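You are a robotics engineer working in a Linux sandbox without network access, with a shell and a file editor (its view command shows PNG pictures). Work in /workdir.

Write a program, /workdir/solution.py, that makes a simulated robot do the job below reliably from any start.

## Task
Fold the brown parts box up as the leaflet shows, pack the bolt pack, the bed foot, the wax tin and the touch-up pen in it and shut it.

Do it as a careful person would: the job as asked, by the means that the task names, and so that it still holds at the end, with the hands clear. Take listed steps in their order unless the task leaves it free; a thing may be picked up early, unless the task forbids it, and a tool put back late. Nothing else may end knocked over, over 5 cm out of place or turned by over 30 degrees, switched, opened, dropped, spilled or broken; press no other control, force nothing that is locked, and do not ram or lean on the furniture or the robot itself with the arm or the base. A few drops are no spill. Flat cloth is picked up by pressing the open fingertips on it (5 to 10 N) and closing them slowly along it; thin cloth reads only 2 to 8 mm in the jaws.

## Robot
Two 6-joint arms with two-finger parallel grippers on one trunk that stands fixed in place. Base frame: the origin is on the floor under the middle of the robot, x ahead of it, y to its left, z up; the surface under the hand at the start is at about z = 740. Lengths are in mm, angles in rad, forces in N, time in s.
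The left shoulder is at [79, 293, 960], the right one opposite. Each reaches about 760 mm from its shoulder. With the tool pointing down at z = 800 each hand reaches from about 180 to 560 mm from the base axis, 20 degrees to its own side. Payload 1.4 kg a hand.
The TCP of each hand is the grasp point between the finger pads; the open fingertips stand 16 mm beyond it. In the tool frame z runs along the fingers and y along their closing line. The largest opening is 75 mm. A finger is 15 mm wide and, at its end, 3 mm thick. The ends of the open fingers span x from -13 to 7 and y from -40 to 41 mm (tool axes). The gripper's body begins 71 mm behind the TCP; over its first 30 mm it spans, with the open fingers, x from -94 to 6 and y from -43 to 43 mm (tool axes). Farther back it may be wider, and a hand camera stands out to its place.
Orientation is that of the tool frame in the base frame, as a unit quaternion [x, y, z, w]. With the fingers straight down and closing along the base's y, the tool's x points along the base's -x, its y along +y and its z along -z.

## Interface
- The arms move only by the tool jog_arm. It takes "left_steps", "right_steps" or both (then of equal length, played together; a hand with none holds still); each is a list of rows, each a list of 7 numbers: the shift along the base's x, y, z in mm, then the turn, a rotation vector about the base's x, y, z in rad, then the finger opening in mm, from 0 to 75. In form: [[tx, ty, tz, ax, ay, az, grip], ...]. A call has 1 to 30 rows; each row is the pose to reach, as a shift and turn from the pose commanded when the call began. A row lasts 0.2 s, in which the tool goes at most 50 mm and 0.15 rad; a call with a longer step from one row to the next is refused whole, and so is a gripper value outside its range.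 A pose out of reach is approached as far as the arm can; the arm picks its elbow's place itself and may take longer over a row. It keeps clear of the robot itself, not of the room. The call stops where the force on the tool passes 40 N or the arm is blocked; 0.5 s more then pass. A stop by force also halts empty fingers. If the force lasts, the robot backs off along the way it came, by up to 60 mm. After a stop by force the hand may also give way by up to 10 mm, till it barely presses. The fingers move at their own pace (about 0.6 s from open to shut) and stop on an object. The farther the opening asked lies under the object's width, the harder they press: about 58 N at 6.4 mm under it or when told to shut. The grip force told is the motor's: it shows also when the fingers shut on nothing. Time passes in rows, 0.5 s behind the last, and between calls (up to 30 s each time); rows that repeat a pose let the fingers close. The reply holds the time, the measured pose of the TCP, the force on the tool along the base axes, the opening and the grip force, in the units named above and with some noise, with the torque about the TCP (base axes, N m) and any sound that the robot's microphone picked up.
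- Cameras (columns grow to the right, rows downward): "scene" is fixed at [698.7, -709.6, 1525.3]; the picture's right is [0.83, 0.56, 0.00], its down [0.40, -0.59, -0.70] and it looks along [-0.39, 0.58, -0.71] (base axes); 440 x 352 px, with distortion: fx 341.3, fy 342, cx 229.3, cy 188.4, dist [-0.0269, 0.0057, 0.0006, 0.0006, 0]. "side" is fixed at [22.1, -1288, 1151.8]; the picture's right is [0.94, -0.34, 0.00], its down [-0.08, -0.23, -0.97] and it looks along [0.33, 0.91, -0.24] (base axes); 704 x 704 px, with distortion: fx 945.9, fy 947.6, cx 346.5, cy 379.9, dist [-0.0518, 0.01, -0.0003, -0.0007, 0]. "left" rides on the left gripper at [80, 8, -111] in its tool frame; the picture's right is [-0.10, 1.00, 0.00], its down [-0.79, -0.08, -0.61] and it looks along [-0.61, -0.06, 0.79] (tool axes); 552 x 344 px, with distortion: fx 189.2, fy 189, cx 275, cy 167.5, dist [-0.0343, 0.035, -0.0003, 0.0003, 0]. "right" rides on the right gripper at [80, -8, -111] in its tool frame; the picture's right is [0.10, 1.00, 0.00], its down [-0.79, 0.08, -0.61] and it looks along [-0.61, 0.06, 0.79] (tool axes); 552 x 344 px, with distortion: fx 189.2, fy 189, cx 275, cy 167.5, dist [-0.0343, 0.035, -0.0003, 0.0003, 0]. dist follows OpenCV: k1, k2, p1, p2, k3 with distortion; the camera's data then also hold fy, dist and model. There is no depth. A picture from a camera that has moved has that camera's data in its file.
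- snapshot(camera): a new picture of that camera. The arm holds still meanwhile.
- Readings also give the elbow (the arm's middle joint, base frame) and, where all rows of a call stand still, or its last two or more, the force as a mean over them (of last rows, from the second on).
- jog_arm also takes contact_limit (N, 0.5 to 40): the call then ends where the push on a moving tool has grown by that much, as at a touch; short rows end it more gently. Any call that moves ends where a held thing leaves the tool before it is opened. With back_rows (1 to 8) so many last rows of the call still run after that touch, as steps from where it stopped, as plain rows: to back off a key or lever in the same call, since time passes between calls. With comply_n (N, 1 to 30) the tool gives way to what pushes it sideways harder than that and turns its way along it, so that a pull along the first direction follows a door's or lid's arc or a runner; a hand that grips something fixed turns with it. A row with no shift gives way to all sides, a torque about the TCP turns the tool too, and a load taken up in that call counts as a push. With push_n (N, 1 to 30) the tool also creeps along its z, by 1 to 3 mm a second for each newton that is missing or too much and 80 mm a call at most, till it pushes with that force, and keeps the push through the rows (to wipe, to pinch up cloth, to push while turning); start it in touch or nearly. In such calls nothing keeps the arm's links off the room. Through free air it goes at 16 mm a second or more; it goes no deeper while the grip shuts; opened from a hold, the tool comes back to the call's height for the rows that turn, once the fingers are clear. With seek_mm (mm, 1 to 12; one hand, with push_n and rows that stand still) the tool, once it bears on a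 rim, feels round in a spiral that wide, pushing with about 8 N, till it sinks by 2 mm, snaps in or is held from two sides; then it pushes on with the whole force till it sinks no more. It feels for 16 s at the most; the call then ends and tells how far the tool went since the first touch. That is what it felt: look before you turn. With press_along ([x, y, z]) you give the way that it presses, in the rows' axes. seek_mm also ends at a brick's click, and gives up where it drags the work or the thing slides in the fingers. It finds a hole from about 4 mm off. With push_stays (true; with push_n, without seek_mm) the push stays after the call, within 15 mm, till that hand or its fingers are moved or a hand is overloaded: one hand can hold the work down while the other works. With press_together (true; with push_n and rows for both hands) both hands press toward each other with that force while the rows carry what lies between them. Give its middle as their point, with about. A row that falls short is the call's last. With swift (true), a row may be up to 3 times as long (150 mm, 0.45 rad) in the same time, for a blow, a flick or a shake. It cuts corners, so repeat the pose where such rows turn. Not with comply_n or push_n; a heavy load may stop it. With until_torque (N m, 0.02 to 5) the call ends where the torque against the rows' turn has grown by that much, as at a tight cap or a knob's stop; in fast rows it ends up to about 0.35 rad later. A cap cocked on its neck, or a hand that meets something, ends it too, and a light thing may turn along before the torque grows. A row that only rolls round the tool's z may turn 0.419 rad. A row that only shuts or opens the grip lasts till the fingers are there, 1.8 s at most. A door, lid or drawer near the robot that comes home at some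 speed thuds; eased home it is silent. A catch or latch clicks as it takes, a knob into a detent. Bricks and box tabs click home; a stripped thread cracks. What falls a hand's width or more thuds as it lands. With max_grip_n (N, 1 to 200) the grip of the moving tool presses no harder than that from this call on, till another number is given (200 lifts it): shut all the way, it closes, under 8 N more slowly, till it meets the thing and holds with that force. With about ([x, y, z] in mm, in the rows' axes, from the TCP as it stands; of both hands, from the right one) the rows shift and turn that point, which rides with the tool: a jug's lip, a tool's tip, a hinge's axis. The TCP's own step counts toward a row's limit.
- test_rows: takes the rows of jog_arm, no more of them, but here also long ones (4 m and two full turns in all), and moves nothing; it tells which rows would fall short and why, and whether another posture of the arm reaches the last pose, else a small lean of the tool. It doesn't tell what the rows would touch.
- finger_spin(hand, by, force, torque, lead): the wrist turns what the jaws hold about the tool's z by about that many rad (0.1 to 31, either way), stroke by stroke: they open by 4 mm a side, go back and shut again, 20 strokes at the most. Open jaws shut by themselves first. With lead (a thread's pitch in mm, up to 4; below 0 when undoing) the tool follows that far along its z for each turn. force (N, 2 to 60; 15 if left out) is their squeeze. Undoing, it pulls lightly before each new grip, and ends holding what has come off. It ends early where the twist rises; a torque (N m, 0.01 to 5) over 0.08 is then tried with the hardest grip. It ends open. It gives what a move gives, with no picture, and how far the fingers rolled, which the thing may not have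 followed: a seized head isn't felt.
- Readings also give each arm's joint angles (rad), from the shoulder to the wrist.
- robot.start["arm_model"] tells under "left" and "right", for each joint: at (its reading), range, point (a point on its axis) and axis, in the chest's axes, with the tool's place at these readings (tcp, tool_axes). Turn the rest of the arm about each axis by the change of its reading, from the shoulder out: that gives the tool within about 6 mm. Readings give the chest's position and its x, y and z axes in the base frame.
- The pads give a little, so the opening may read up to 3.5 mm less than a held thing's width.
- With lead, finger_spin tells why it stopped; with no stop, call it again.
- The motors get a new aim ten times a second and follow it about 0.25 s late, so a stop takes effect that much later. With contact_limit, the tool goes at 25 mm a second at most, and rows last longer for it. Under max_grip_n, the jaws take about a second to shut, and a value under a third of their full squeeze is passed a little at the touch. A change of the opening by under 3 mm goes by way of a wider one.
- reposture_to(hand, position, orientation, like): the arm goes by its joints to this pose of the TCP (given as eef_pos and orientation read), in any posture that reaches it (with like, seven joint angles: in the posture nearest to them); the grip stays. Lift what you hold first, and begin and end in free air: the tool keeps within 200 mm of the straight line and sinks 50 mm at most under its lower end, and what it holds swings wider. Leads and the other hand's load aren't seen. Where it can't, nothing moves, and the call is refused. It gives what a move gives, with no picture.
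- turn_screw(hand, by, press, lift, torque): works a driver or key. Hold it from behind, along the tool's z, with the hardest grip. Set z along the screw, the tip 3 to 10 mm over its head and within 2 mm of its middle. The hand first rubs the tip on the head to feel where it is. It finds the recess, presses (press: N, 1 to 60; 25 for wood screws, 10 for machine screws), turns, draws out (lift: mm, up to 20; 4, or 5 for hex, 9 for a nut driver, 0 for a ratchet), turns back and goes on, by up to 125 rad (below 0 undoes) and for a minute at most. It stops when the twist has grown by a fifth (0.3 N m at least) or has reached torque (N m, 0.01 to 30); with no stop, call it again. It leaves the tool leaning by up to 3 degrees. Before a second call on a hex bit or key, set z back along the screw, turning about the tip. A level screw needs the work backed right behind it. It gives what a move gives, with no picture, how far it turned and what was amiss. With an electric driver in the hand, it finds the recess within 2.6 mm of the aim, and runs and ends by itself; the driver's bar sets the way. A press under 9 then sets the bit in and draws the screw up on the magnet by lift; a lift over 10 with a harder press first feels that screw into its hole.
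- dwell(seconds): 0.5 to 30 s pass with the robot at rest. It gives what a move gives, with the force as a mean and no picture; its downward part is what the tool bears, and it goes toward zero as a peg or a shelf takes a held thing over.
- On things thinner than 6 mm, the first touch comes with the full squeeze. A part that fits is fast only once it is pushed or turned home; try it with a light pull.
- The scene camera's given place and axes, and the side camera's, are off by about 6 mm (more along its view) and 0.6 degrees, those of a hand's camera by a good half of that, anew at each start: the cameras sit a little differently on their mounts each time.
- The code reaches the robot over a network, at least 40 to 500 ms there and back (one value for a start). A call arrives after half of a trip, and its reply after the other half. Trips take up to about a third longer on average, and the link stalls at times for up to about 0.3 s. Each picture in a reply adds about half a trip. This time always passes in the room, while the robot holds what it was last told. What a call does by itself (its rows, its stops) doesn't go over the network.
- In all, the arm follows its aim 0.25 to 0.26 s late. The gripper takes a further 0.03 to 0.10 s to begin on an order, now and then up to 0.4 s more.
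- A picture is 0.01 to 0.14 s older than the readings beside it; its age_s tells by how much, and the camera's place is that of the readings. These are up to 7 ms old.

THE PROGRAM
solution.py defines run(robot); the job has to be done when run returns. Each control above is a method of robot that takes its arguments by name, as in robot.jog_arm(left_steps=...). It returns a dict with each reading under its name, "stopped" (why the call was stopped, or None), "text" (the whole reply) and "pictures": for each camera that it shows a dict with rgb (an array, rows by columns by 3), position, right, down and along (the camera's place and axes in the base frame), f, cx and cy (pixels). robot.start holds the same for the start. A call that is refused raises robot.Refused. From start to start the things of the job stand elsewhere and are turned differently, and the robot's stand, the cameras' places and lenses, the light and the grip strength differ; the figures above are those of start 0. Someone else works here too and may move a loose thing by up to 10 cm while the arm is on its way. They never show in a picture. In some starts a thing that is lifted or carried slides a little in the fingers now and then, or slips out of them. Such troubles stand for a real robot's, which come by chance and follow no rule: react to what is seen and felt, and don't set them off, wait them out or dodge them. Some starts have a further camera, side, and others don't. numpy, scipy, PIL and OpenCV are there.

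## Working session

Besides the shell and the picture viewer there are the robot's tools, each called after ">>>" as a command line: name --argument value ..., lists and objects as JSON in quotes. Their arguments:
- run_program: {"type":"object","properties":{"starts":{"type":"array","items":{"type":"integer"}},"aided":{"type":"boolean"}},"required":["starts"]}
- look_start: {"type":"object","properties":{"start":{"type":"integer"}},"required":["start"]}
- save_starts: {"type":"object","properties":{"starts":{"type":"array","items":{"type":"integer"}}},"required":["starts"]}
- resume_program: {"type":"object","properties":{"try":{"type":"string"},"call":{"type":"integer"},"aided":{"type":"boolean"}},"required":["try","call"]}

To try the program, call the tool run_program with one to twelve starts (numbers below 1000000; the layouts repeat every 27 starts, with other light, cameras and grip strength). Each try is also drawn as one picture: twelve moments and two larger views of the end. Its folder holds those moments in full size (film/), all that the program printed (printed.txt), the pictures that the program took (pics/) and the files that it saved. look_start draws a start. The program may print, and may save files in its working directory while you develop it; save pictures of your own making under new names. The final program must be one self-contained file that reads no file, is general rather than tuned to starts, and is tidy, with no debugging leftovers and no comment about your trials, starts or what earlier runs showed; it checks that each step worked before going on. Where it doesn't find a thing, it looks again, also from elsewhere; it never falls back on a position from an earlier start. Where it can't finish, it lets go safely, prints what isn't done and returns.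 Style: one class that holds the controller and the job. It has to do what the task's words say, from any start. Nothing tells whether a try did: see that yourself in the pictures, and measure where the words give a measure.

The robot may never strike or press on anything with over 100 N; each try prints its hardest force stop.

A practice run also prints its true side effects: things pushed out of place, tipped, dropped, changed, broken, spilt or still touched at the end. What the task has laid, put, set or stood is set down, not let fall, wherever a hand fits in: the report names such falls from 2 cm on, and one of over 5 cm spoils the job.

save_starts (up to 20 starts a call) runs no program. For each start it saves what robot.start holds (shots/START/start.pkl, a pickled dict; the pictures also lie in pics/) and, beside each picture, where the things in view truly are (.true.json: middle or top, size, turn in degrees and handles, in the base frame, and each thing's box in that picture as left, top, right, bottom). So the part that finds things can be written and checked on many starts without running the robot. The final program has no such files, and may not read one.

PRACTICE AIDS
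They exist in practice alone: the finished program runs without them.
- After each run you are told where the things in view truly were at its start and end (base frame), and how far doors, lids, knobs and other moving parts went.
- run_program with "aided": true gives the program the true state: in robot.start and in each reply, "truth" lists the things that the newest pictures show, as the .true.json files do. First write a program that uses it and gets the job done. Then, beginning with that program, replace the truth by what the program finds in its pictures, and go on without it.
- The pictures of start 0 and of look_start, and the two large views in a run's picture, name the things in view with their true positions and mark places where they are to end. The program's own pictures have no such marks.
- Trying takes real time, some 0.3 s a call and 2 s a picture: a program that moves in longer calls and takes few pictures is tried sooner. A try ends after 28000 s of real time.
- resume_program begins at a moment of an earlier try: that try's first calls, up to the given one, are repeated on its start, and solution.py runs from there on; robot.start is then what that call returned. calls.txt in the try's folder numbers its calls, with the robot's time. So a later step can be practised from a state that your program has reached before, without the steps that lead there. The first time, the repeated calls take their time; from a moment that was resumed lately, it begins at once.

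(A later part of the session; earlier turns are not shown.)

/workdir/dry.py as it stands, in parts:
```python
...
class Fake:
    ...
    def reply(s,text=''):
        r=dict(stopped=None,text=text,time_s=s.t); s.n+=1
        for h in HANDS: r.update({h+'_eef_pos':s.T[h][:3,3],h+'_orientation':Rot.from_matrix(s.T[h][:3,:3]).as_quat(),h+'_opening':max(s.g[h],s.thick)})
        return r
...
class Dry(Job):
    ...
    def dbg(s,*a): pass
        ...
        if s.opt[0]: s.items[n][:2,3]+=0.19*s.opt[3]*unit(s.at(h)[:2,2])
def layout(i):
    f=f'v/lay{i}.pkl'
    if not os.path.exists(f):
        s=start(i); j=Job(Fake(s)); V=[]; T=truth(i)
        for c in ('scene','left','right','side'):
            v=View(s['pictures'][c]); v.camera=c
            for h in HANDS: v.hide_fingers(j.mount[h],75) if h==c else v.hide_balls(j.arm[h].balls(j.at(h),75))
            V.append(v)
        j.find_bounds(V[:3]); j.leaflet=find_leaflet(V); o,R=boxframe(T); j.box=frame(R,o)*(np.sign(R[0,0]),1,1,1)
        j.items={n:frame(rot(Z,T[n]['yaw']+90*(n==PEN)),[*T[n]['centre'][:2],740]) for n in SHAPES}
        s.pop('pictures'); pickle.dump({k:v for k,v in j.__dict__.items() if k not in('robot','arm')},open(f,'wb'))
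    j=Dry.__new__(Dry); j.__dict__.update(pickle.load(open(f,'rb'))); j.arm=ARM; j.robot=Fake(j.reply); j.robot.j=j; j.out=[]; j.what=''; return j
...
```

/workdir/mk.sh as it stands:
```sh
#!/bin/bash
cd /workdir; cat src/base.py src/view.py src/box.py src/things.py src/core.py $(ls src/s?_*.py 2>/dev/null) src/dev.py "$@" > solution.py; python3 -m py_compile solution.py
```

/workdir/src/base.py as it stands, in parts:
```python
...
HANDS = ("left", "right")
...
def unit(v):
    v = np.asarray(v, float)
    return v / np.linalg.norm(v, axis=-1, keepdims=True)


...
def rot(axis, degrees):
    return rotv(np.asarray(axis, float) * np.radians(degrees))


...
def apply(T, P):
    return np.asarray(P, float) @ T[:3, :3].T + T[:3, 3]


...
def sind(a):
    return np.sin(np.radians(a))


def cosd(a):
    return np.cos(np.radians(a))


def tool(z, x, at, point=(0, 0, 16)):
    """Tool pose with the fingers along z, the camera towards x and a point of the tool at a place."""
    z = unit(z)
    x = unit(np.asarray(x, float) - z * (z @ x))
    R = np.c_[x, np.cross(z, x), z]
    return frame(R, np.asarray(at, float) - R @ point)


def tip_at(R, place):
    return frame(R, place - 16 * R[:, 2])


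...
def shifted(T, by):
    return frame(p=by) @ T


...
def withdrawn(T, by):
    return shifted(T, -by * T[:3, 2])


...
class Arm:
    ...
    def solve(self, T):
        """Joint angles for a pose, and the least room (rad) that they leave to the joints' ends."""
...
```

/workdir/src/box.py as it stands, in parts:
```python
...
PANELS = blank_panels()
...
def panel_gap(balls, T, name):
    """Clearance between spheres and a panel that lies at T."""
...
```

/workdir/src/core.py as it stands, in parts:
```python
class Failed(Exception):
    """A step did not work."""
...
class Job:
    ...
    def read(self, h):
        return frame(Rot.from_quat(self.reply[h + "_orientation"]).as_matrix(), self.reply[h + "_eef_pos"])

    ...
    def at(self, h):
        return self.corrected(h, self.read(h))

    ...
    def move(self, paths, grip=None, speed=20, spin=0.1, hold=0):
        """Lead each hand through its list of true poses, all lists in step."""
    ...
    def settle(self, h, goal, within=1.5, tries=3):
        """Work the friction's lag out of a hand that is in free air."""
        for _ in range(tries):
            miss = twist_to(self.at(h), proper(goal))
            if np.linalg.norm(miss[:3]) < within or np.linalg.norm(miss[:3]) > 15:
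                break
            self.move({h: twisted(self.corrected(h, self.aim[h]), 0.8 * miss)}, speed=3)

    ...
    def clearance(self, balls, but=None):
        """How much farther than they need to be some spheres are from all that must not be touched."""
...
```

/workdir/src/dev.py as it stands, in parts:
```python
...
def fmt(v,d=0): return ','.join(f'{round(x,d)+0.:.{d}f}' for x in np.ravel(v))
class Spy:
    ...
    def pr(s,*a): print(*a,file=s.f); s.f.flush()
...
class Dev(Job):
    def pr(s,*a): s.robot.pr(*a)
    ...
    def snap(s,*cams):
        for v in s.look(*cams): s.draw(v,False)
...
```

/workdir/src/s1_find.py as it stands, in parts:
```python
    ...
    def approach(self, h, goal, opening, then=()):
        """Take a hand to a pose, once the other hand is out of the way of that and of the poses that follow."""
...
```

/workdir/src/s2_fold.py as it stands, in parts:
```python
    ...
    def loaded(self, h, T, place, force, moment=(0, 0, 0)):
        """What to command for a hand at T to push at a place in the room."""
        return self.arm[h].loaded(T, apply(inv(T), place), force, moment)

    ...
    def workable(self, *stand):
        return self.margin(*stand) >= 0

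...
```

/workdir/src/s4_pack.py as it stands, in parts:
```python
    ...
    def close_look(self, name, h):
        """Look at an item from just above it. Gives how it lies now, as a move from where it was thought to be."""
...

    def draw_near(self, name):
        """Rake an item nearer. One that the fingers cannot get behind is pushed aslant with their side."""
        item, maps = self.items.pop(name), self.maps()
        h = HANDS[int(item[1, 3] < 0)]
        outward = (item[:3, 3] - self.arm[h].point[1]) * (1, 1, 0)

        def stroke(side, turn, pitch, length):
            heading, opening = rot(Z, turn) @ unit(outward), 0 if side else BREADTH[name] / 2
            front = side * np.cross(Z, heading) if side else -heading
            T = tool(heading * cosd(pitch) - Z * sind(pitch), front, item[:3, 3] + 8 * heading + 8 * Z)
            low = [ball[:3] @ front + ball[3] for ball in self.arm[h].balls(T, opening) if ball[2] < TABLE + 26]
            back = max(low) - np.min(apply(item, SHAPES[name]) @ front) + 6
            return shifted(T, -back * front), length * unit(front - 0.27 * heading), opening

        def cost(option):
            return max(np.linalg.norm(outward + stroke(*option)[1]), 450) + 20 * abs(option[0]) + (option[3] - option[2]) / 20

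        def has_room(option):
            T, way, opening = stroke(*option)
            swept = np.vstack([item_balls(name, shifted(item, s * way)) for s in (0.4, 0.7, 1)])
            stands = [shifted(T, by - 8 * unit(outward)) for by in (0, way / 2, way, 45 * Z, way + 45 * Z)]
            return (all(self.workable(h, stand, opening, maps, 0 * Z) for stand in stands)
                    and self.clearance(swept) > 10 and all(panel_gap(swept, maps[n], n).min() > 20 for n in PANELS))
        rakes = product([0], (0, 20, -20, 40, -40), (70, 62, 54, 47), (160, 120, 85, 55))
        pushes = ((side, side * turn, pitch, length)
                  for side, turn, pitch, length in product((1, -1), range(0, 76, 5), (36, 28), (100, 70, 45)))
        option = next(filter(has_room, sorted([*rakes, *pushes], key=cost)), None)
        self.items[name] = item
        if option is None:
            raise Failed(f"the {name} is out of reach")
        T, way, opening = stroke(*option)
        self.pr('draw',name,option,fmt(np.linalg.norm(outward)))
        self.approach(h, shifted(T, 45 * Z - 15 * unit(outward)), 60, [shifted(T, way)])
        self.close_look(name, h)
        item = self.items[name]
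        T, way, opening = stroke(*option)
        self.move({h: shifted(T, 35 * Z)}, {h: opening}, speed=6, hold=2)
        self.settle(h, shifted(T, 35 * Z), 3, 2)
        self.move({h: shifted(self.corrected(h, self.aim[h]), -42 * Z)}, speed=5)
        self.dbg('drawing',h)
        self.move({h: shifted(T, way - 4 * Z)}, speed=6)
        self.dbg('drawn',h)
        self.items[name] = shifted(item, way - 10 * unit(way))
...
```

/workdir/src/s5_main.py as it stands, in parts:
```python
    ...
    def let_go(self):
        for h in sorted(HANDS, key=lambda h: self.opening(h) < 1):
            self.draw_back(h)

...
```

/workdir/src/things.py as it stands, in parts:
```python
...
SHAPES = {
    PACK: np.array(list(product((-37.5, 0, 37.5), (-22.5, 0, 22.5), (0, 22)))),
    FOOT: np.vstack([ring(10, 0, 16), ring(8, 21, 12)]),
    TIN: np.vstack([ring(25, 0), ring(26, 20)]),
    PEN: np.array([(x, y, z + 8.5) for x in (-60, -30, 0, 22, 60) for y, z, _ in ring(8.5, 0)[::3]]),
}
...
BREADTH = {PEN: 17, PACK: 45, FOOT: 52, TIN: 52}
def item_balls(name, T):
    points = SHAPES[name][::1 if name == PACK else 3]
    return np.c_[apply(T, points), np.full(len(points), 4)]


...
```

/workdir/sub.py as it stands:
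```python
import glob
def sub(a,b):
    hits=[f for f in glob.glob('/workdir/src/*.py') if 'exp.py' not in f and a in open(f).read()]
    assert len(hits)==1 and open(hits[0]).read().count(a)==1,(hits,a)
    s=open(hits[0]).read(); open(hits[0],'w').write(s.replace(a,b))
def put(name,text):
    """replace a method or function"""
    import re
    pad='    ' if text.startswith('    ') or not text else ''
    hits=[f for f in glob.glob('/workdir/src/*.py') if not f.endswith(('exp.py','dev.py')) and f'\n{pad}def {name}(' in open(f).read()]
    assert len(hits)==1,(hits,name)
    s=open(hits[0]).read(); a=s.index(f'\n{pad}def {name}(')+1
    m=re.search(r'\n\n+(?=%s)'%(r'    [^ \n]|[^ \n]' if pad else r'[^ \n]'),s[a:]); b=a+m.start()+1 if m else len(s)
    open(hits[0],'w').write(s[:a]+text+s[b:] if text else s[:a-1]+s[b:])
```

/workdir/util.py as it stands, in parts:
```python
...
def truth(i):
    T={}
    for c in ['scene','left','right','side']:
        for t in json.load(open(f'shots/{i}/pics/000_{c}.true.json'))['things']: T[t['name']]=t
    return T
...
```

>>> run_program --starts '[8,10,23]' --aided true

```text
start 8: the program ran to its end; ended at 134 s after 59 calls; force stops 0; side effects: none; picture: runs/074_start8/film.png
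truly, at the start (base frame, mm): brown parts box middle [503.0, -5.0, 741.0], turned 27.0 degrees; bolt pack middle [776.0, -351.0, 751.0], turned 103.0 degrees; brown parts box inside top [503.0, -4.0, 743.0], turned 27.0 degrees; bed foot middle [409.0, -373.0, 751.0], turned 28.0 degrees; wax tin middle [696.0, 442.0, 750.0], turned -170.0 degrees; touch-up pen middle [588.0, 345.0, 749.0], turned 97.0 degrees; brown parts box lid middle [395.0, 208.0, 741.0], turned to -0.0 degrees (shut 90.0, open 0.0); brown parts box left lid wing middle [298.0, 163.0, 741.0], turned to 0.0 degrees (shut 90.0, open 0.0); brown parts box back wall middle [448.0, 104.0, 741.0], turned to -0.0 degrees (shut 90.0, open 0.0); brown parts box left back ear middle [344.0, 50.0, 741.0], turned to 0.0 degrees (shut 90.0, open 0.0); brown parts box lid flap middle [344.0, 308.0, 741.0], turned to 0.0 degrees (shut 90.0, open 0.0); brown parts box right lid wing middle [489.0, 260.0, 741.0], turned to 0.0 degrees (shut 90.0, open 0.0); brown parts box right back ear middle [553.0, 156.0, 741.0], turned to 0.0 degrees (shut 90.0, open 0.0); brown parts box left side middle [399.0, -58.0, 741.0], turned to 0.0 degrees (shut 90.0, open 0.0); brown parts box left front ear middle [455.0, -168.0, 741.0], turned to -0.0 degrees (shut 90.0, open 0.0); brown parts box right side middle [608.0, 48.0, 741.0], turned to 0.0 degrees (shut 90.0, open 0.0)
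truly, at the end (base frame, mm): brown parts box middle [503.0, -5.0, 741.0], turned 27.0 degrees; bolt pack middle [775.0, -351.0, 751.0], turned 103.0 degrees; brown parts box inside top [503.0, -4.0, 743.0], turned 27.0 degrees; bed foot middle [409.0, -373.0, 751.0], turned 28.0 degrees; wax tin middle [652.0, 435.0, 750.0], turned -175.0 degrees; touch-up pen middle [588.0, 345.0, 749.0], turned 97.0 degrees; brown parts box inner wall middle [585.0, -165.0, 741.0], turned to -0.0 degrees (shut 90.0, open 0.0); brown parts box right lid wing middle [489.0, 260.0, 741.0], turned to 0.0 degrees (shut 90.0, open 0.0); sealed parcel middle [940.0, -444.0, 821.0], turned -94.0 degrees; sealed parcel middle [940.0, -440.0, 767.0], turned -87.0 degrees; brown parts box wall top middle [572.0, -140.0, 741.0], turned to -0.0 degrees (shut 90.0, open 0.0); brown parts box front wall middle [559.0, -114.0, 741.0], turned to -0.0 degrees (shut 90.0, open 0.0); brown parts box right front ear middle [663.0, -62.0, 741.0], turned to -0.0 degrees (shut 90.0, open 0.0); brown parts box right back ear middle [553.0, 156.0, 741.0], turned to 0.0 degrees (shut 90.0, open 0.0); brown parts box lid flap middle [344.0, 308.0, 741.0], turned to 0.0 degrees (shut 90.0, open 0.0); brown parts box left front ear middle [455.0, -168.0, 741.0], turned to -0.0 degrees (shut 90.0, open 0.0)
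truly, parts that move: brown parts box lid turns from 90 (shut) to 0 (open) degrees: -0 at the start, -0 to -0 on the way, -0 at the end; brown parts box left lid wing turns from 90 (shut) to 0 (open) degrees: 0 at the start, 0 to 0 on the way, 0 at the end; brown parts box back wall turns from 90 (shut) to 0 (open) degrees: -0 at the start, -0 to -0 on the way, -0 at the end; brown parts box left back ear turns from 90 (shut) to 0 (open) degrees: 0 at the start, 0 to 0 on the way, 0 at the end; brown parts box lid flap turns from 90 (shut) to 0 (open) degrees: 0 at the start, 0 to 0 on the way, 0 at the end; brown parts box right lid wing turns from 90 (shut) to 0 (open) degrees: 0 at the start, 0 to 0 on the way, 0 at the end; brown parts box right back ear turns from 90 (shut) to 0 (open) degrees: 0 at the start, 0 to 0 on the way, 0 at the end; brown parts box left side turns from 90 (shut) to 0 (open) degrees: 0 at the start, 0 to 0 on the way, 0 at the end

start 10: the program ran to its end; ended at 89 s after 38 calls; force stops 0; side effects: bed foot is still touched; picture: runs/074_start10/film.png
truly, at the start (base frame, mm): brown parts box middle [478.0, -180.0, 741.0], turned -8.0 degrees; bolt pack middle [397.0, -425.0, 751.0], turned 130.0 degrees; brown parts box inside top [479.0, -178.0, 743.0], turned -8.0 degrees; bed foot middle [763.0, -470.0, 751.0], turned -43.0 degrees; wax tin middle [545.0, 379.0, 750.0], turned -124.0 degrees; touch-up pen middle [516.0, 283.0, 749.0], turned 73.0 degrees; brown parts box left lid wing middle [406.0, 75.0, 741.0], turned to 0.0 degrees (shut 90.0, open 0.0); brown parts box left back ear middle [380.0, -43.0, 741.0], turned to 0.0 degrees (shut 90.0, open 0.0); brown parts box lid middle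 [512.0, 57.0, 741.0], turned to 0.0 degrees (shut 90.0, open 0.0); brown parts box lid flap middle [528.0, 168.0, 741.0], turned to 0.0 degrees (shut 90.0, open 0.0); brown parts box back wall middle [496.0, -59.0, 741.0], turned to -0.0 degrees (shut 90.0, open 0.0); brown parts box left side middle [362.0, -164.0, 741.0], turned to 0.0 degrees (shut 90.0, open 0.0); brown parts box left front ear middle [345.0, -285.0, 741.0], turned to -0.0 degrees (shut 90.0, open 0.0); brown parts box inner wall middle [453.0, -358.0, 741.0], turned to 0.0 degrees (shut 90.0, open 0.0); brown parts box right lid wing middle [619.0, 45.0, 741.0], turned to 0.0 degrees (shut 90.0, open 0.0); brown parts box wall top middle [457.0, -330.0, 741.0], turned to -0.0 degrees (shut 90.0, open 0.0)
truly, at the end (base frame, mm): brown parts box middle [478.0, -180.0, 741.0], turned -8.0 degrees; bolt pack middle [397.0, -425.0, 751.0], turned 130.0 degrees; brown parts box inside top [479.0, -178.0, 743.0], turned -8.0 degrees; bed foot middle [770.0, -409.0, 751.0], turned -46.0 degrees; wax tin middle [545.0, 379.0, 750.0], turned -124.0 degrees; touch-up pen middle [516.0, 283.0, 749.0], turned 73.0 degrees; brown parts box right front ear middle [577.0, -318.0, 741.0], turned to -0.0 degrees (shut 90.0, open 0.0); leaflet middle [892.0, -201.0, 873.0], turned -85.0 degrees; sealed parcel middle [940.0, -590.0, 767.0], turned -87.0 degrees; sealed parcel middle [940.0, -594.0, 821.0], turned -94.0 degrees; brown parts box right side middle [594.0, -196.0, 741.0], turned to 0.0 degrees (shut 90.0, open 0.0); brown parts box left lid wing middle [406.0, 75.0, 741.0], turned to 0.0 degrees (shut 90.0, open 0.0); brown parts box lid flap middle [528.0, 168.0, 741.0], turned to 0.0 degrees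 (shut 90.0, open 0.0); brown parts box inner wall middle [453.0, -358.0, 741.0], turned to 0.0 degrees (shut 90.0, open 0.0); brown parts box wall top middle [457.0, -330.0, 741.0], turned to -0.0 degrees (shut 90.0, open 0.0); brown parts box lid middle [512.0, 57.0, 741.0], turned to 0.0 degrees (shut 90.0, open 0.0)
truly, parts that move: brown parts box left lid wing turns from 90 (shut) to 0 (open) degrees: 0 at the start, 0 to 0 on the way, 0 at the end; brown parts box left back ear turns from 90 (shut) to 0 (open) degrees: 0 at the start, 0 to 0 on the way, 0 at the end; brown parts box lid turns from 90 (shut) to 0 (open) degrees: 0 at the start, 0 to 0 on the way, 0 at the end; brown parts box lid flap turns from 90 (shut) to 0 (open) degrees: 0 at the start, 0 to 0 on the way, 0 at the end; brown parts box back wall turns from 90 (shut) to 0 (open) degrees: -0 at the start, -0 to -0 on the way, -0 at the end; brown parts box left side turns from 90 (shut) to 0 (open) degrees: 0 at the start, 0 to 0 on the way, 0 at the end; brown parts box left front ear turns from 90 (shut) to 0 (open) degrees: -0 at the start, -0 to -0 on the way, -0 at the end; brown parts box inner wall turns from 90 (shut) to 0 (open) degrees: 0 at the start, 0 to 0 on the way, 0 at the end

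start 23: the program ran to its end; ended at 96 s after 44 calls; force stops 0; side effects: none; picture: runs/074_start23/film.png
truly, at the start (base frame, mm): brown parts box middle [507.0, -58.0, 741.0], turned 2.0 degrees; bolt pack middle [514.0, -434.0, 751.0], turned -30.0 degrees; brown parts box inside top [506.0, -56.0, 743.0], turned 2.0 degrees; bed foot middle [378.0, -322.0, 751.0], turned 94.0 degrees; wax tin middle [778.0, 403.0, 750.0], turned -121.0 degrees; touch-up pen middle [455.0, 452.0, 749.0], turned 62.0 degrees; brown parts box left front ear middle [395.0, -185.0, 741.0], turned to -0.0 degrees (shut 90.0, open 0.0); brown parts box left side middle [389.0, -63.0, 741.0], turned to 0.0 degrees (shut 90.0, open 0.0); brown parts box front wall middle [512.0, -180.0, 741.0], turned to -0.0 degrees (shut 90.0, open 0.0); brown parts box left back ear middle [384.0, 59.0, 741.0], turned to 0.0 degrees (shut 90.0, open 0.0); brown parts box wall top middle [513.0, -209.0, 741.0], turned to -0.0 degrees (shut 90.0, open 0.0); brown parts box inner wall middle [514.0, -237.0, 741.0], turned to 0.0 degrees (shut 90.0, open 0.0); brown parts box lid flap middle [492.0, 293.0, 741.0], turned to 0.0 degrees (shut 90.0, open 0.0); brown parts box back wall middle [501.0, 64.0, 741.0], turned to -0.0 degrees (shut 90.0, open 0.0); brown parts box left lid wing middle [389.0, 180.0, 741.0], turned to 0.0 degrees (shut 90.0, open 0.0); brown parts box right front ear middle [629.0, -175.0, 741.0], turned to -0.0 degrees (shut 90.0, open 0.0)
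truly, at the end (base frame, mm): brown parts box middle [507.0, -58.0, 741.0], turned 2.0 degrees; bolt pack middle [514.0, -434.0, 751.0], turned -30.0 degrees; brown parts box inside top [506.0, -56.0, 743.0], turned 2.0 degrees; bed foot middle [378.0, -322.0, 751.0], turned 94.0 degrees; wax tin middle [774.0, 405.0, 750.0], turned -122.0 degrees; touch-up pen middle [455.0, 452.0, 749.0], turned 62.0 degrees; brown parts box left front ear middle [395.0, -185.0, 741.0], turned to -0.0 degrees (shut 90.0, open 0.0); brown parts box right lid wing middle [603.0, 189.0, 741.0], turned to 0.0 degrees (shut 90.0, open 0.0); brown parts box lid flap middle [492.0, 293.0, 741.0], turned to 0.0 degrees (shut 90.0, open 0.0); brown parts box inner wall middle [514.0, -237.0, 741.0], turned to 0.0 degrees (shut 90.0, open 0.0); brown parts box wall top middle [513.0, -209.0, 741.0], turned to -0.0 degrees (shut 90.0, open 0.0); brown parts box front wall middle [512.0, -180.0, 741.0], turned to -0.0 degrees (shut 90.0, open 0.0); brown parts box left side middle [389.0, -63.0, 741.0], turned to 0.0 degrees (shut 90.0, open 0.0); brown parts box lid middle [496.0, 181.0, 741.0], turned to 0.0 degrees (shut 90.0, open 0.0); brown parts box right front ear middle [629.0, -175.0, 741.0], turned to -0.0 degrees (shut 90.0, open 0.0); brown parts box right back ear middle [618.0, 69.0, 741.0], turned to 0.0 degrees (shut 90.0, open 0.0)
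truly, parts that move: brown parts box left front ear turns from 90 (shut) to 0 (open) degrees: -0 at the start, -0 to -0 on the way, -0 at the end; brown parts box left side turns from 90 (shut) to 0 (open) degrees: 0 at the start, 0 to 0 on the way, 0 at the end; brown parts box front wall turns from 90 (shut) to 0 (open) degrees: -0 at the start, -0 to -0 on the way, -0 at the end; brown parts box left back ear turns from 90 (shut) to 0 (open) degrees: 0 at the start, 0 to 0 on the way, 0 at the end; brown parts box wall top turns from 90 (shut) to 0 (open) degrees: -0 at the start, -0 to -0 on the way, -0 at the end; brown parts box inner wall turns from 90 (shut) to 0 (open) degrees: 0 at the start, 0 to 0 on the way, 0 at the end; brown parts box lid flap turns from 90 (shut) to 0 (open) degrees: 0 at the start, 0 to 0 on the way, 0 at the end; brown parts box back wall turns from 90 (shut) to 0 (open) degrees: -0 at the start, -0 to -0 on the way, -0 at the end
```

```bash
cd /workdir && cat runs/074_*/log.txt | cut -c1-130
```

```text
stance right 9 z 0.7,-0.2,-0.6 cam 0.4,0.9,0.3
close bed foot 8,56,3 err 2,5,4 z751
F the bed foot has moved
stance right 11 z 0.7,-0.2,-0.6 cam 0.2,1.0,0.0
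close bed foot 5,0,0 err -4,5,4 z751
above bed foot 12 tip-item0 8,-6,29 item 0,0,0 F -9,2,2
  !! 38 ['stopped in row 30 (right hand): the arm was blocked; the commanded pose is now the measured one']
F a hand met something
== END #0 M38 t=89 real=89 cpu=13
stance left 9 z 0.8,0.1,-0.6 cam 0.1,1.0,0.3
close wax tin 4,15,0 err 0,-6,30 z750
above wax tin 6 tip-item0 4,6,27 item 0,0,0 F -9,-1,2
pressed wax tin 6 tip-item0 5,3,10 item 0,0,0 F -10,0,8
  !! 37 ['stopped in row 10 (left hand): the arm was blocked; the commanded pose is now the measured one']
F a hand met something
stance left 9 z 0.8,0.1,-0.6 cam 0.1,1.0,0.3
close wax tin -2,-2,0 err -1,-2,30 z750
above wax tin 12 tip-item0 0,3,18 item 0,0,0 F -13,-1,3
  !! 42 ['stopped in row 30 (left hand): the arm was blocked; the commanded pose is now the measured one']
F a hand met something
== END #0 M44 t=96 real=97 cpu=13
stance right 13 z 0.8,-0.1,-0.6 cam 0.1,1.0,0.0
close bolt pack -2,-10,-1 err 7,5,-0 z751
above bolt pack 6 tip-item0 -2,-5,29 item 0,0,0 F -14,2,2
pressed bolt pack 6 tip-item0 -7,-4,8 item 0,0,0 F 7,-1,4
drag bolt pack 6 tip-item0 -16,-5,7 item 0,0,0 F 6,0,5
drag bolt pack 6 tip-item0 -26,-3,7 item 0,0,0 F 8,-1,5
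stance right 13 z 0.8,-0.1,-0.6 cam 0.1,1.0,0.0
close bolt pack 0,0,0 err 7,5,-0 z751
above bolt pack 12 tip-item0 -3,-6,29 item 0,0,0 F -9,1,1
  !! 46 ['stopped in row 29 (right hand): the arm was blocked (hand on something outside); the commanded pose is now the measured 
F a hand met something
stance left 13 z 0.6,0.2,-0.8 cam -0.2,1.0,0.0
close wax tin 1,8,0 err 6,-5,-9 z750
above wax tin 6 tip-item0 -1,6,29 item 0,0,0 F 8,0,-2
pressed wax tin 6 tip-item0 -6,5,12 item 2,1,0 F -2,0,8
  !! 55 ['stopped in row 11 (left hand): the arm was blocked; the commanded pose is now the measured one']
F a hand met something
stance left 13 z 0.6,0.2,-0.8 cam -0.2,1.0,0.0
close wax tin -42,-12,0 err 4,0,-4 z750
F the wax tin has moved
== END #0 M59 t=134 real=121 cpu=13
```

```bash
cd /workdir && cat > x.py <<'E'
STOP=2
def prepare(self):
    for name in SHAPES:
        h = HANDS[int(self.items[name][1,3] < 0)]
        if np.linalg.norm((self.items[name][:3,3] - self.arm[h].point[1]) * (1, 1, 0))<660: continue
        for p,rho in ((35,70),(35,70),(33,55),(42,90),(45,45),(45,0),(53,0)):
          try:
            outward = (self.items[name][:3,3] - self.arm[h].point[1]) * (1, 1, 0); u=unit(outward)
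            place = self.items[name][:3, 3] + SHAPES[name][:, 2].max() * Z - 6*u
            R = tool(u*cosd(p)-Z*sind(p), np.cross(Z,u)*cosd(rho)-sind(rho)*(Z*cosd(p)+u*sind(p)), place)[:3,:3]
            if self.arm[h].solve(tip_at(R,place))[1]<-0.03: self.pr('skip',p,rho); continue
            self.approach(h, withdrawn(tip_at(R, place), 50), 60)
            self.close_look(name, h); t0=np.array(self.robot.truth[name]['centre'])
            place[:2] = self.items[name][:2, 3]-6*u[:2]
            self.move({h: withdrawn(tip_at(R, place), 40)}, {h: 0}, hold=2)
            self.move({h: tip_at(R, place + 12 * Z)}, speed=8)
            def rep(tag): self.pr(tag,p,rho,'tip-item0',fmt(apply(self.at(h),(0,0,16))-t0),'item',fmt(np.array(self.robot.truth[name]['centre'])-t0),'F',fmt(self.reply[h+'_wrist_force']),'z',fmt(self.at(h)[2,:3],2))
            self.move({h: self.arm[h].loaded(tip_at(R, place), (0, 0, 16), -3.5 * Z)}, speed=6)
            rep('pressed')
            self.move({h: self.arm[h].loaded(tip_at(R, place-13*u), (0, 0, 16), -3.5 * (Z+0.3*u))}, speed=5)
            self.snap(h); rep('drag')
            self.move({h: [shifted(self.at(h), 20 * Z), withdrawn(shifted(self.at(h), 20 * Z), 40)]}, speed=10)
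            self.items[name][:2,3]+=(np.array(self.robot.truth[name]['centre'])-t0)[:2]
          except Failed as e: self.pr('F',e); self.let_go()
Dev.prepare=prepare
E
./mk.sh x.py
```

```text
(no output)
```

>>> run_program --starts '[8,10,23]' --aided true

```text
start 8: the program ran to its end; ended at 130 s after 62 calls; force stops 0; side effects: none; picture: runs/075_start8/film.png
truly, at the start (base frame, mm): brown parts box middle [503.0, -5.0, 741.0], turned 27.0 degrees; bolt pack middle [776.0, -351.0, 751.0], turned 103.0 degrees; brown parts box inside top [503.0, -4.0, 743.0], turned 27.0 degrees; bed foot middle [409.0, -373.0, 751.0], turned 28.0 degrees; wax tin middle [696.0, 442.0, 750.0], turned -170.0 degrees; touch-up pen middle [588.0, 345.0, 749.0], turned 97.0 degrees; brown parts box lid middle [395.0, 208.0, 741.0], turned to -0.0 degrees (shut 90.0, open 0.0); brown parts box left lid wing middle [298.0, 163.0, 741.0], turned to 0.0 degrees (shut 90.0, open 0.0); brown parts box back wall middle [448.0, 104.0, 741.0], turned to -0.0 degrees (shut 90.0, open 0.0); brown parts box left back ear middle [344.0, 50.0, 741.0], turned to 0.0 degrees (shut 90.0, open 0.0); brown parts box lid flap middle [344.0, 308.0, 741.0], turned to 0.0 degrees (shut 90.0, open 0.0); brown parts box right lid wing middle [489.0, 260.0, 741.0], turned to 0.0 degrees (shut 90.0, open 0.0); brown parts box right back ear middle [553.0, 156.0, 741.0], turned to 0.0 degrees (shut 90.0, open 0.0); brown parts box left side middle [399.0, -58.0, 741.0], turned to 0.0 degrees (shut 90.0, open 0.0); brown parts box left front ear middle [455.0, -168.0, 741.0], turned to -0.0 degrees (shut 90.0, open 0.0); brown parts box right side middle [608.0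, 48.0, 741.0], turned to 0.0 degrees (shut 90.0, open 0.0)
truly, at the end (base frame, mm): brown parts box middle [503.0, -5.0, 741.0], turned 27.0 degrees; bolt pack middle [769.0, -351.0, 751.0], turned 102.0 degrees; brown parts box inside top [503.0, -4.0, 743.0], turned 27.0 degrees; bed foot middle [409.0, -373.0, 751.0], turned 28.0 degrees; wax tin middle [696.0, 442.0, 750.0], turned -170.0 degrees; touch-up pen middle [588.0, 345.0, 749.0], turned 97.0 degrees; brown parts box lid middle [395.0, 208.0, 741.0], turned to -0.0 degrees (shut 90.0, open 0.0); brown parts box lid flap middle [344.0, 308.0, 741.0], turned to 0.0 degrees (shut 90.0, open 0.0); brown parts box inner wall middle [585.0, -165.0, 741.0], turned to -0.0 degrees (shut 90.0, open 0.0); brown parts box left lid wing middle [298.0, 163.0, 741.0], turned to 0.0 degrees (shut 90.0, open 0.0); sealed parcel middle [940.0, -444.0, 821.0], turned -94.0 degrees; sealed parcel middle [940.0, -440.0, 767.0], turned -87.0 degrees; brown parts box right lid wing middle [489.0, 260.0, 741.0], turned to 0.0 degrees (shut 90.0, open 0.0); brown parts box wall top middle [572.0, -140.0, 741.0], turned to -0.0 degrees (shut 90.0, open 0.0); brown parts box back wall middle [448.0, 104.0, 741.0], turned to -0.0 degrees (shut 90.0, open 0.0); brown parts box left back ear middle [344.0, 50.0, 741.0], turned to 0.0 degrees (shut 90.0, open 0.0)
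truly, parts that move: brown parts box lid turns from 90 (shut) to 0 (open) degrees: -0 at the start, -0 to -0 on the way, -0 at the end; brown parts box left lid wing turns from 90 (shut) to 0 (open) degrees: 0 at the start, 0 to 0 on the way, 0 at the end; brown parts box back wall turns from 90 (shut) to 0 (open) degrees: -0 at the start, -0 to -0 on the way, -0 at the end; brown parts box left back ear turns from 90 (shut) to 0 (open) degrees: 0 at the start, 0 to 0 on the way, 0 at the end; brown parts box lid flap turns from 90 (shut) to 0 (open) degrees: 0 at the start, 0 to 0 on the way, 0 at the end; brown parts box right lid wing turns from 90 (shut) to 0 (open) degrees: 0 at the start, 0 to 0 on the way, 0 at the end; brown parts box right back ear turns from 90 (shut) to 0 (open) degrees: 0 at the start, 0 to 0 on the way, 0 at the end; brown parts box left side turns from 90 (shut) to 0 (open) degrees: 0 at the start, 0 to 0 on the way, 0 at the end

start 10: the program ran to its end; ended at 94 s after 48 calls; force stops 0; side effects: none; picture: runs/075_start10/film.png
truly, at the start (base frame, mm): brown parts box middle [478.0, -180.0, 741.0], turned -8.0 degrees; bolt pack middle [397.0, -425.0, 751.0], turned 130.0 degrees; brown parts box inside top [479.0, -178.0, 743.0], turned -8.0 degrees; bed foot middle [763.0, -470.0, 751.0], turned -43.0 degrees; wax tin middle [545.0, 379.0, 750.0], turned -124.0 degrees; touch-up pen middle [516.0, 283.0, 749.0], turned 73.0 degrees; brown parts box left lid wing middle [406.0, 75.0, 741.0], turned to 0.0 degrees (shut 90.0, open 0.0); brown parts box left back ear middle [380.0, -43.0, 741.0], turned to 0.0 degrees (shut 90.0, open 0.0); brown parts box lid middle [512.0, 57.0, 741.0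], turned to 0.0 degrees (shut 90.0, open 0.0); brown parts box lid flap middle [528.0, 168.0, 741.0], turned to 0.0 degrees (shut 90.0, open 0.0); brown parts box back wall middle [496.0, -59.0, 741.0], turned to -0.0 degrees (shut 90.0, open 0.0); brown parts box left side middle [362.0, -164.0, 741.0], turned to 0.0 degrees (shut 90.0, open 0.0); brown parts box left front ear middle [345.0, -285.0, 741.0], turned to -0.0 degrees (shut 90.0, open 0.0); brown parts box inner wall middle [453.0, -358.0, 741.0], turned to 0.0 degrees (shut 90.0, open 0.0); brown parts box right lid wing middle [619.0, 45.0, 741.0], turned to 0.0 degrees (shut 90.0, open 0.0); brown parts box wall top middle [457.0, -330.0, 741.0], turned to -0.0 degrees (shut 90.0, open 0.0)
truly, at the end (base frame, mm): brown parts box middle [478.0, -180.0, 741.0], turned -8.0 degrees; bolt pack middle [397.0, -425.0, 751.0], turned 130.0 degrees; brown parts box inside top [479.0, -178.0, 743.0], turned -8.0 degrees; bed foot middle [763.0, -470.0, 751.0], turned -43.0 degrees; wax tin middle [545.0, 379.0, 750.0], turned -124.0 degrees; touch-up pen middle [516.0, 283.0, 749.0], turned 73.0 degrees; brown parts box right front ear middle [577.0, -318.0, 741.0], turned to -0.0 degrees (shut 90.0, open 0.0); sealed parcel middle [940.0, -594.0, 821.0], turned -94.0 degrees; sealed parcel middle [940.0, -590.0, 767.0], turned -87.0 degrees; brown parts box left lid wing middle [406.0, 75.0, 741.0], turned to 0.0 degrees (shut 90.0, open 0.0); brown parts box inner wall middle [453.0, -358.0, 741.0], turned to 0.0 degrees (shut 90.0, open 0.0); brown parts box lid flap middle [528.0, 168.0, 741.0], turned to 0.0 degrees (shut 90.0, open 0.0); brown parts box wall top middle [457.0, -330.0, 741.0],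 turned to -0.0 degrees (shut 90.0, open 0.0); brown parts box right side middle [594.0, -196.0, 741.0], turned to 0.0 degrees (shut 90.0, open 0.0); brown parts box front wall middle [461.0, -301.0, 741.0], turned to -0.0 degrees (shut 90.0, open 0.0); leaflet middle [892.0, -201.0, 873.0], turned -85.0 degrees
truly, parts that move: brown parts box left lid wing turns from 90 (shut) to 0 (open) degrees: 0 at the start, 0 to 0 on the way, 0 at the end; brown parts box left back ear turns from 90 (shut) to 0 (open) degrees: 0 at the start, 0 to 0 on the way, 0 at the end; brown parts box lid turns from 90 (shut) to 0 (open) degrees: 0 at the start, 0 to 0 on the way, 0 at the end; brown parts box lid flap turns from 90 (shut) to 0 (open) degrees: 0 at the start, 0 to 0 on the way, 0 at the end; brown parts box back wall turns from 90 (shut) to 0 (open) degrees: -0 at the start, -0 to -0 on the way, -0 at the end; brown parts box left side turns from 90 (shut) to 0 (open) degrees: 0 at the start, 0 to 0 on the way, 0 at the end; brown parts box left front ear turns from 90 (shut) to 0 (open) degrees: -0 at the start, -0 to -0 on the way, -0 at the end; brown parts box inner wall turns from 90 (shut) to 0 (open) degrees: 0 at the start, 0 to 0 on the way, 0 at the end

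start 23: the program ran to its end; ended at 103 s after 54 calls; force stops 0; side effects: none; picture: runs/075_start23/film.png
truly, at the start (base frame, mm): brown parts box middle [507.0, -58.0, 741.0], turned 2.0 degrees; bolt pack middle [514.0, -434.0, 751.0], turned -30.0 degrees; brown parts box inside top [506.0, -56.0, 743.0], turned 2.0 degrees; bed foot middle [378.0, -322.0, 751.0], turned 94.0 degrees; wax tin middle [778.0, 403.0, 750.0], turned -121.0 degrees; touch-up pen middle [455.0, 452.0, 749.0], turned 62.0 degrees; brown parts box left front ear middle [395.0, -185.0, 741.0], turned to -0.0 degrees (shut 90.0, open 0.0); brown parts box left side middle [389.0, -63.0, 741.0], turned to 0.0 degrees (shut 90.0, open 0.0); brown parts box front wall middle [512.0, -180.0, 741.0], turned to -0.0 degrees (shut 90.0, open 0.0); brown parts box left back ear middle [384.0, 59.0, 741.0], turned to 0.0 degrees (shut 90.0, open 0.0); brown parts box wall top middle [513.0, -209.0, 741.0], turned to -0.0 degrees (shut 90.0, open 0.0); brown parts box inner wall middle [514.0, -237.0, 741.0], turned to 0.0 degrees (shut 90.0, open 0.0); brown parts box lid flap middle [492.0, 293.0, 741.0], turned to 0.0 degrees (shut 90.0, open 0.0); brown parts box back wall middle [501.0, 64.0, 741.0], turned to -0.0 degrees (shut 90.0, open 0.0); brown parts box left lid wing middle [389.0, 180.0, 741.0], turned to 0.0 degrees (shut 90.0, open 0.0); brown parts box right front ear middle [629.0, -175.0, 741.0], turned to -0.0 degrees (shut 90.0, open 0.0)
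truly, at the end (base frame, mm): brown parts box middle [507.0, -58.0, 741.0], turned 2.0 degrees; bolt pack middle [514.0, -434.0, 751.0], turned -30.0 degrees; brown parts box inside top [506.0, -56.0, 743.0], turned 2.0 degrees; bed foot middle [378.0, -322.0, 751.0], turned 94.0 degrees; wax tin middle [778.0, 403.0, 750.0], turned -121.0 degrees; touch-up pen middle [455.0, 452.0, 749.0], turned 62.0 degrees; brown parts box left front ear middle [395.0, -185.0, 741.0], turned to -0.0 degrees (shut 90.0, open 0.0); brown parts box right lid wing middle [603.0, 189.0, 741.0], turned to 0.0 degrees (shut 90.0, open 0.0); brown parts box lid flap middle [492.0, 293.0, 741.0], turned to 0.0 degrees (shut 90.0, open 0.0); brown parts box inner wall middle [514.0, -237.0, 741.0], turned to 0.0 degrees (shut 90.0, open 0.0); brown parts box wall top middle [513.0, -209.0, 741.0], turned to -0.0 degrees (shut 90.0, open 0.0); brown parts box front wall middle [512.0, -180.0, 741.0], turned to -0.0 degrees (shut 90.0, open 0.0); brown parts box left side middle [389.0, -63.0, 741.0], turned to 0.0 degrees (shut 90.0, open 0.0); brown parts box lid middle [496.0, 181.0, 741.0], turned to 0.0 degrees (shut 90.0, open 0.0); brown parts box right back ear middle [618.0, 69.0, 741.0], turned to 0.0 degrees (shut 90.0, open 0.0); brown parts box right front ear middle [629.0, -175.0, 741.0], turned to -0.0 degrees (shut 90.0, open 0.0)
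truly, parts that move: brown parts box left front ear turns from 90 (shut) to 0 (open) degrees: -0 at the start, -0 to -0 on the way, -0 at the end; brown parts box left side turns from 90 (shut) to 0 (open) degrees: 0 at the start, 0 to 0 on the way, 0 at the end; brown parts box front wall turns from 90 (shut) to 0 (open) degrees: -0 at the start, -0 to -0 on the way, -0 at the end; brown parts box left back ear turns from 90 (shut) to 0 (open) degrees: 0 at the start, 0 to 0 on the way, 0 at the end; brown parts box wall top turns from 90 (shut) to 0 (open) degrees: -0 at the start, -0 to -0 on the way, -0 at the end; brown parts box inner wall turns from 90 (shut) to 0 (open) degrees: 0 at the start, 0 to 0 on the way, 0 at the end; brown parts box lid flap turns from 90 (shut) to 0 (open) degrees: 0 at the start, 0 to 0 on the way, 0 at the end; brown parts box back wall turns from 90 (shut) to 0 (open) degrees: -0 at the start, -0 to -0 on the way, -0 at the end
```

```bash
cd /workdir && cat runs/075_*/log.txt | grep -v ^close | cut -c1-110
```

```text
pressed 35 70 tip-item0 -7,-4,15 item 0,0,0 F -7,2,4 z -0.78,0.28,-0.56
drag 35 70 tip-item0 -19,1,15 item 0,0,0 F 10,-3,2 z -0.78,0.28,-0.55
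F the bed foot has moved
pressed 33 55 tip-item0 -1,-5,15 item 0,0,0 F -4,2,4 z -0.69,0.48,-0.54
drag 33 55 tip-item0 -10,-2,15 item 0,0,0 F 5,-1,4 z -0.70,0.48,-0.53
skip 42 90
skip 45 45
skip 45 0
skip 53 0
== END #0 M48 t=94 real=99 cpu=12
pressed 35 70 tip-item0 -4,3,16 item 0,0,0 F 3,0,4 z -0.78,0.29,-0.56
drag 35 70 tip-item0 -17,2,15 item 0,0,0 F 6,1,4 z -0.78,0.29,-0.56
pressed 35 70 tip-item0 -9,0,15 item 0,0,0 F -1,0,5 z -0.77,0.28,-0.57
drag 35 70 tip-item0 -20,0,15 item 0,0,0 F 6,0,4 z -0.78,0.29,-0.56
pressed 33 55 tip-item0 -5,2,14 item 0,0,0 F -10,-1,7 z -0.69,0.48,-0.54
drag 33 55 tip-item0 -16,2,15 item 0,0,0 F -4,-1,6 z -0.69,0.48,-0.53
skip 42 90
skip 45 45
skip 45 0
skip 53 0
== END #0 M54 t=102 real=108 cpu=12
pressed 35 70 tip-item0 -10,-5,14 item 0,0,0 F -14,2,6 z -0.77,0.28,-0.57
drag 35 70 tip-item0 -21,-2,15 item 0,0,0 F 10,-1,2 z -0.77,0.28,-0.57
pressed 35 70 tip-item0 -9,-4,15 item 0,0,0 F 1,1,4 z -0.77,0.28,-0.57
drag 35 70 tip-item0 -20,-3,15 item 0,0,0 F 7,-1,3 z -0.78,0.28,-0.56
pressed 33 55 tip-item0 -7,-6,14 item 0,0,0 F -5,1,5 z -0.69,0.48,-0.55
drag 33 55 tip-item0 -17,-5,15 item 0,0,0 F 5,-1,4 z -0.69,0.48,-0.54
skip 42 90
skip 45 45
pressed 45 0 tip-item0 -13,-6,11 item 3,0,0 F 6,-1,4 z -0.01,0.70,-0.72
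drag 45 0 tip-item0 -21,-5,11 item -3,0,0 F -1,1,4 z -0.01,0.71,-0.70
skip 53 0
== END #0 M62 t=130 real=125 cpu=12
```

```bash
cd /workdir && cp src/s4_pack.py v/s4_fence.py && cat > e.py <<'E'
from sub import *
put('draw_near','''    def draw_near(self, name):
        """Draw an item towards the shoulder with a fingertip pressed on it. The tip grips only if it stands steeply."""
        item, maps = self.items[name], self.maps()
        h = HANDS[int(item[1, 3] < 0)]
        outward = (item[:3, 3] - self.arm[h].point[1]) * (1, 1, 0)
        distance, outward = np.linalg.norm(outward), unit(outward)
        spot = SHAPES[name][:, 2].max() * Z - np.clip((distance - 620) / 5, 0, BREADTH[name] / 4) * outward

        def room(way):
            balls = np.vstack([item_balls(name, shifted(item, s * way)) for s in (0.33, 0.67, 1)])
            return min(30, self.clearance(balls, name), *(panel_gap(balls, maps[n], n).min() - 20 for n in PANELS))

        def has_room(R):
            T = tip_at(R, item[:3, 3] + spot - 9 * outward)
            return all(self.workable(h, withdrawn(shifted(T, by), back), 0, maps, 0 * Z) for by in (0, way) for back in (0, 50))
        way = max((-share * np.clip(distance - 470, 50, 220) * rot(Z, turn) @ outward for share in (1, 0.7, 0.4)
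                   for turn in (0, 15, -15, 30, -30, 45, -45, 60, -60)), key=room)
        R = next(filter(has_room, (
            rot(Z, turn) @ tool(outward * cosd(pitch) - Z * sind(pitch), side * np.cross(Z, outward), spot)[:3, :3]
            for pitch, turn, side in product(range(56, 41, -2), (0, 20, -20, 40, -40), (1, -1)))), None)
        if R is None:
            raise Failed(f"the {name} is out of reach")
        self.pr('draw',name,(round(np.degrees(np.arcsin(-R[2,2]))),*way[:2].round()),round(distance))
        self.approach(h, withdrawn(tip_at(R, item[:3, 3] + spot), 55), 60)
        self.close_look(name, h)
        T = tip_at(R, self.items[name][:3, 3] + spot)
        self.move({h: withdrawn(T, 40)}, {h: 0}, hold=2)
        self.move({h: shifted(T, 14 * Z)}, speed=8)
        self.settle(h, shifted(T, 14 * Z), 3, 2)
        self.move({h: [self.arm[h].loaded(shifted(T, s * way), (0, 0, 16), -4 * Z + 1.5 * (s > 0) * unit(way))
                       for s in np.linspace(0, 1, 12)]}, speed=7)
        self.dbg('drawn',h)
        self.items[name] = shifted(self.items[name], way)
        self.move({h: [shifted(self.at(h), 20 * Z), withdrawn(shifted(self.at(h), 30 * Z), 40)]}, {h: [0, 60]}, speed=12)
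''')
E
python3 e.py; python3 - <<'E'
s=open('/workdir/dry.py').read()
a=s.index("    def draw_near"); b=s.index("def layout")
open('/workdir/dry.py','w').write(s[:a]+s[b:])
E
(LATE=1 STOP=8 python3 dry.py 1 4 7 8 10 & LATE=1 STOP=8 python3 dry.py 9 11 18 20 23 25; wait) 2>&1 | sed 's/[a-z ]*>[-0-9,]*/./g' | cut -c1-330; cat t23.py; sed -n 1,45p src/view.py
```

```text
1... drawfoot@668:56,-196,-23. !packing the bed foot:{'OORr'}.. t=273 n=121 cpu=14
9.. drawpack@598:56,-128,-5.... t=271 n=119 cpu=19
11. drawpack@635:56,-165,2.... t=245 n=106 cpu=10
4.... draw tin@614:44,-119,82.. t=257 n=117 cpu=16
7. drawpack@700:50,-219,20. !packing the bolt pack:{'OORr'}... t=242 n=105 cpu=11
18... drawpack@587:56,-117,10.... t=287 n=133 cpu=20
8.. drawpack@698:50,-219,16.. draw tin@632:56,-155,47.. t=292 n=125 cpu=14
20. drawpack@563:56,-93,10.... t=250 n=106 cpu=14
10... drawfoot@704:48,-213,53... t=265 n=118 cpu=14
23.... draw tin@706:48,-218,-32.. t=268 n=119 cpu=12
25... drawpack@601:56,-121,51.... t=284 n=131 cpu=22
from util import *
import glob,re
from collections import defaultdict
S=defaultdict(list)
def test(tag,V,t,level):
    for v in V:
        F=list(foot_sightings(v,level)); c=np.array(t['centre']); vis=seen_at(v,v.log[...,0],np.array([[c+(0,0,11)]]))[1][0,0]
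        good=[(T,w) for T,w in F if np.linalg.norm(T[:2,3]-c[:2])<40]
        for T,w in F:
            if np.linalg.norm(T[:2,3]-c[:2])>=40: print('false',tag,v.camera,fmt(T[:2,3]),fmt(c[:2]),round(w,2))
        if vis: S[v.camera+str(level)].append(abs((np.degrees(np.arctan2(good[0][0][1,0],good[0][0][0,0]))-t['yaw']+45)%90-45) if good else np.nan)
from dry import Fake
for i in range(27):
    s=start(i); j=Job(Fake(s)); V=[]
    for c in s['pictures']:
        v=View(s['pictures'][c]); v.camera=c
        for h in HANDS: v.hide_fingers(j.mount[h],75) if h==c else v.hide_balls(j.arm[h].balls(j.at(h),75))
        V.append(v)
    j.find_bounds(V); test(i,V,truth(i)[FOOT],740)
for s,c,yaw in ((57,(357,-61),1),(71,(352,-50),0),(76,(345,-57),1)):
    for f in sorted(glob.glob(f'runs/070_start{s}/obs_*'))[-1:]:
        j,V,d=obs(f); test(s,V,dict(centre=[*c,754],yaw=yaw),743)
for k,v in S.items(): v=np.array(v); print(k,len(v),np.isfinite(v).sum(),np.sort(v[np.isfinite(v)]).round())


def nudged(T, step):
    """T moved in its own frame by a turn (degrees) and a shift (mm)."""
    return T @ frame(rotv(np.radians(step[:3])), step[3:6])


def along_line(corners, step):
    """Points spread over a chain of edges, and the direction of the edge at each."""
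    points, ways = [], []
    for a, b in zip(corners, corners[1:]):
        count = int(round(np.linalg.norm(b - a) / step))
        points += [a + (b - a) * (i + 0.5) / count for i in range(count)]
        ways += [unit(b - a)] * count
    return np.reshape(points, (-1, 3)), np.reshape(ways, (-1, 3))


class View:
    """A picture together with its camera."""

    def __init__(self, picture):
        self.rgb = cv2.GaussianBlur(np.asarray(picture["rgb"], np.float32), (0, 0), 0.7)
        self.log = np.log(self.rgb + 6)
        warmth = self.log[..., 0] - self.log[..., 2]
        self.traits = np.dstack([np.clip(np.minimum(warmth, 2 - warmth), 0, 0.8), self.log.mean(2)])
        self.hidden = np.zeros(warmth.shape, np.uint8)
        self.camera = self.tool = self.flaws = self.white = None
        axes = np.array([picture["right"], picture["down"], picture["along"]]).T
        self.pose = frame(Rot.from_matrix(axes).as_matrix(), picture["position"])
        self.focal = np.array([picture["f"], picture.get("fy", picture["f"])])
        self.centre = np.array([picture["cx"], picture["cy"]])
        self.dist = np.array(picture.get("dist", [0] * 5), float)

    def project(self, points, pose=None):
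        p = apply(inv(self.pose if pose is None else pose), points)
        depth = np.maximum(p[..., 2], 1e-3)
        x, y = np.clip(p[..., 0] / depth, -5, 5), np.clip(p[..., 1] / depth, -5, 5)
        k1, k2, p1, p2, k3 = self.dist
        r = x * x + y * y
        radial = 1 + r * (k1 + r * (k2 + r * k3))
        return self.centre + self.focal * np.stack([x * radial + 2 * p1 * x * y + p2 * (r + 2 * x * x),
                                                    y * radial + p1 * (r + 2 * y * y) + 2 * p2 * x * y], -1)

    def rays(self, pixels):
        flat = (np.reshape(pixels, (-1, 1, 2)) - self.centre) / self.focal
```

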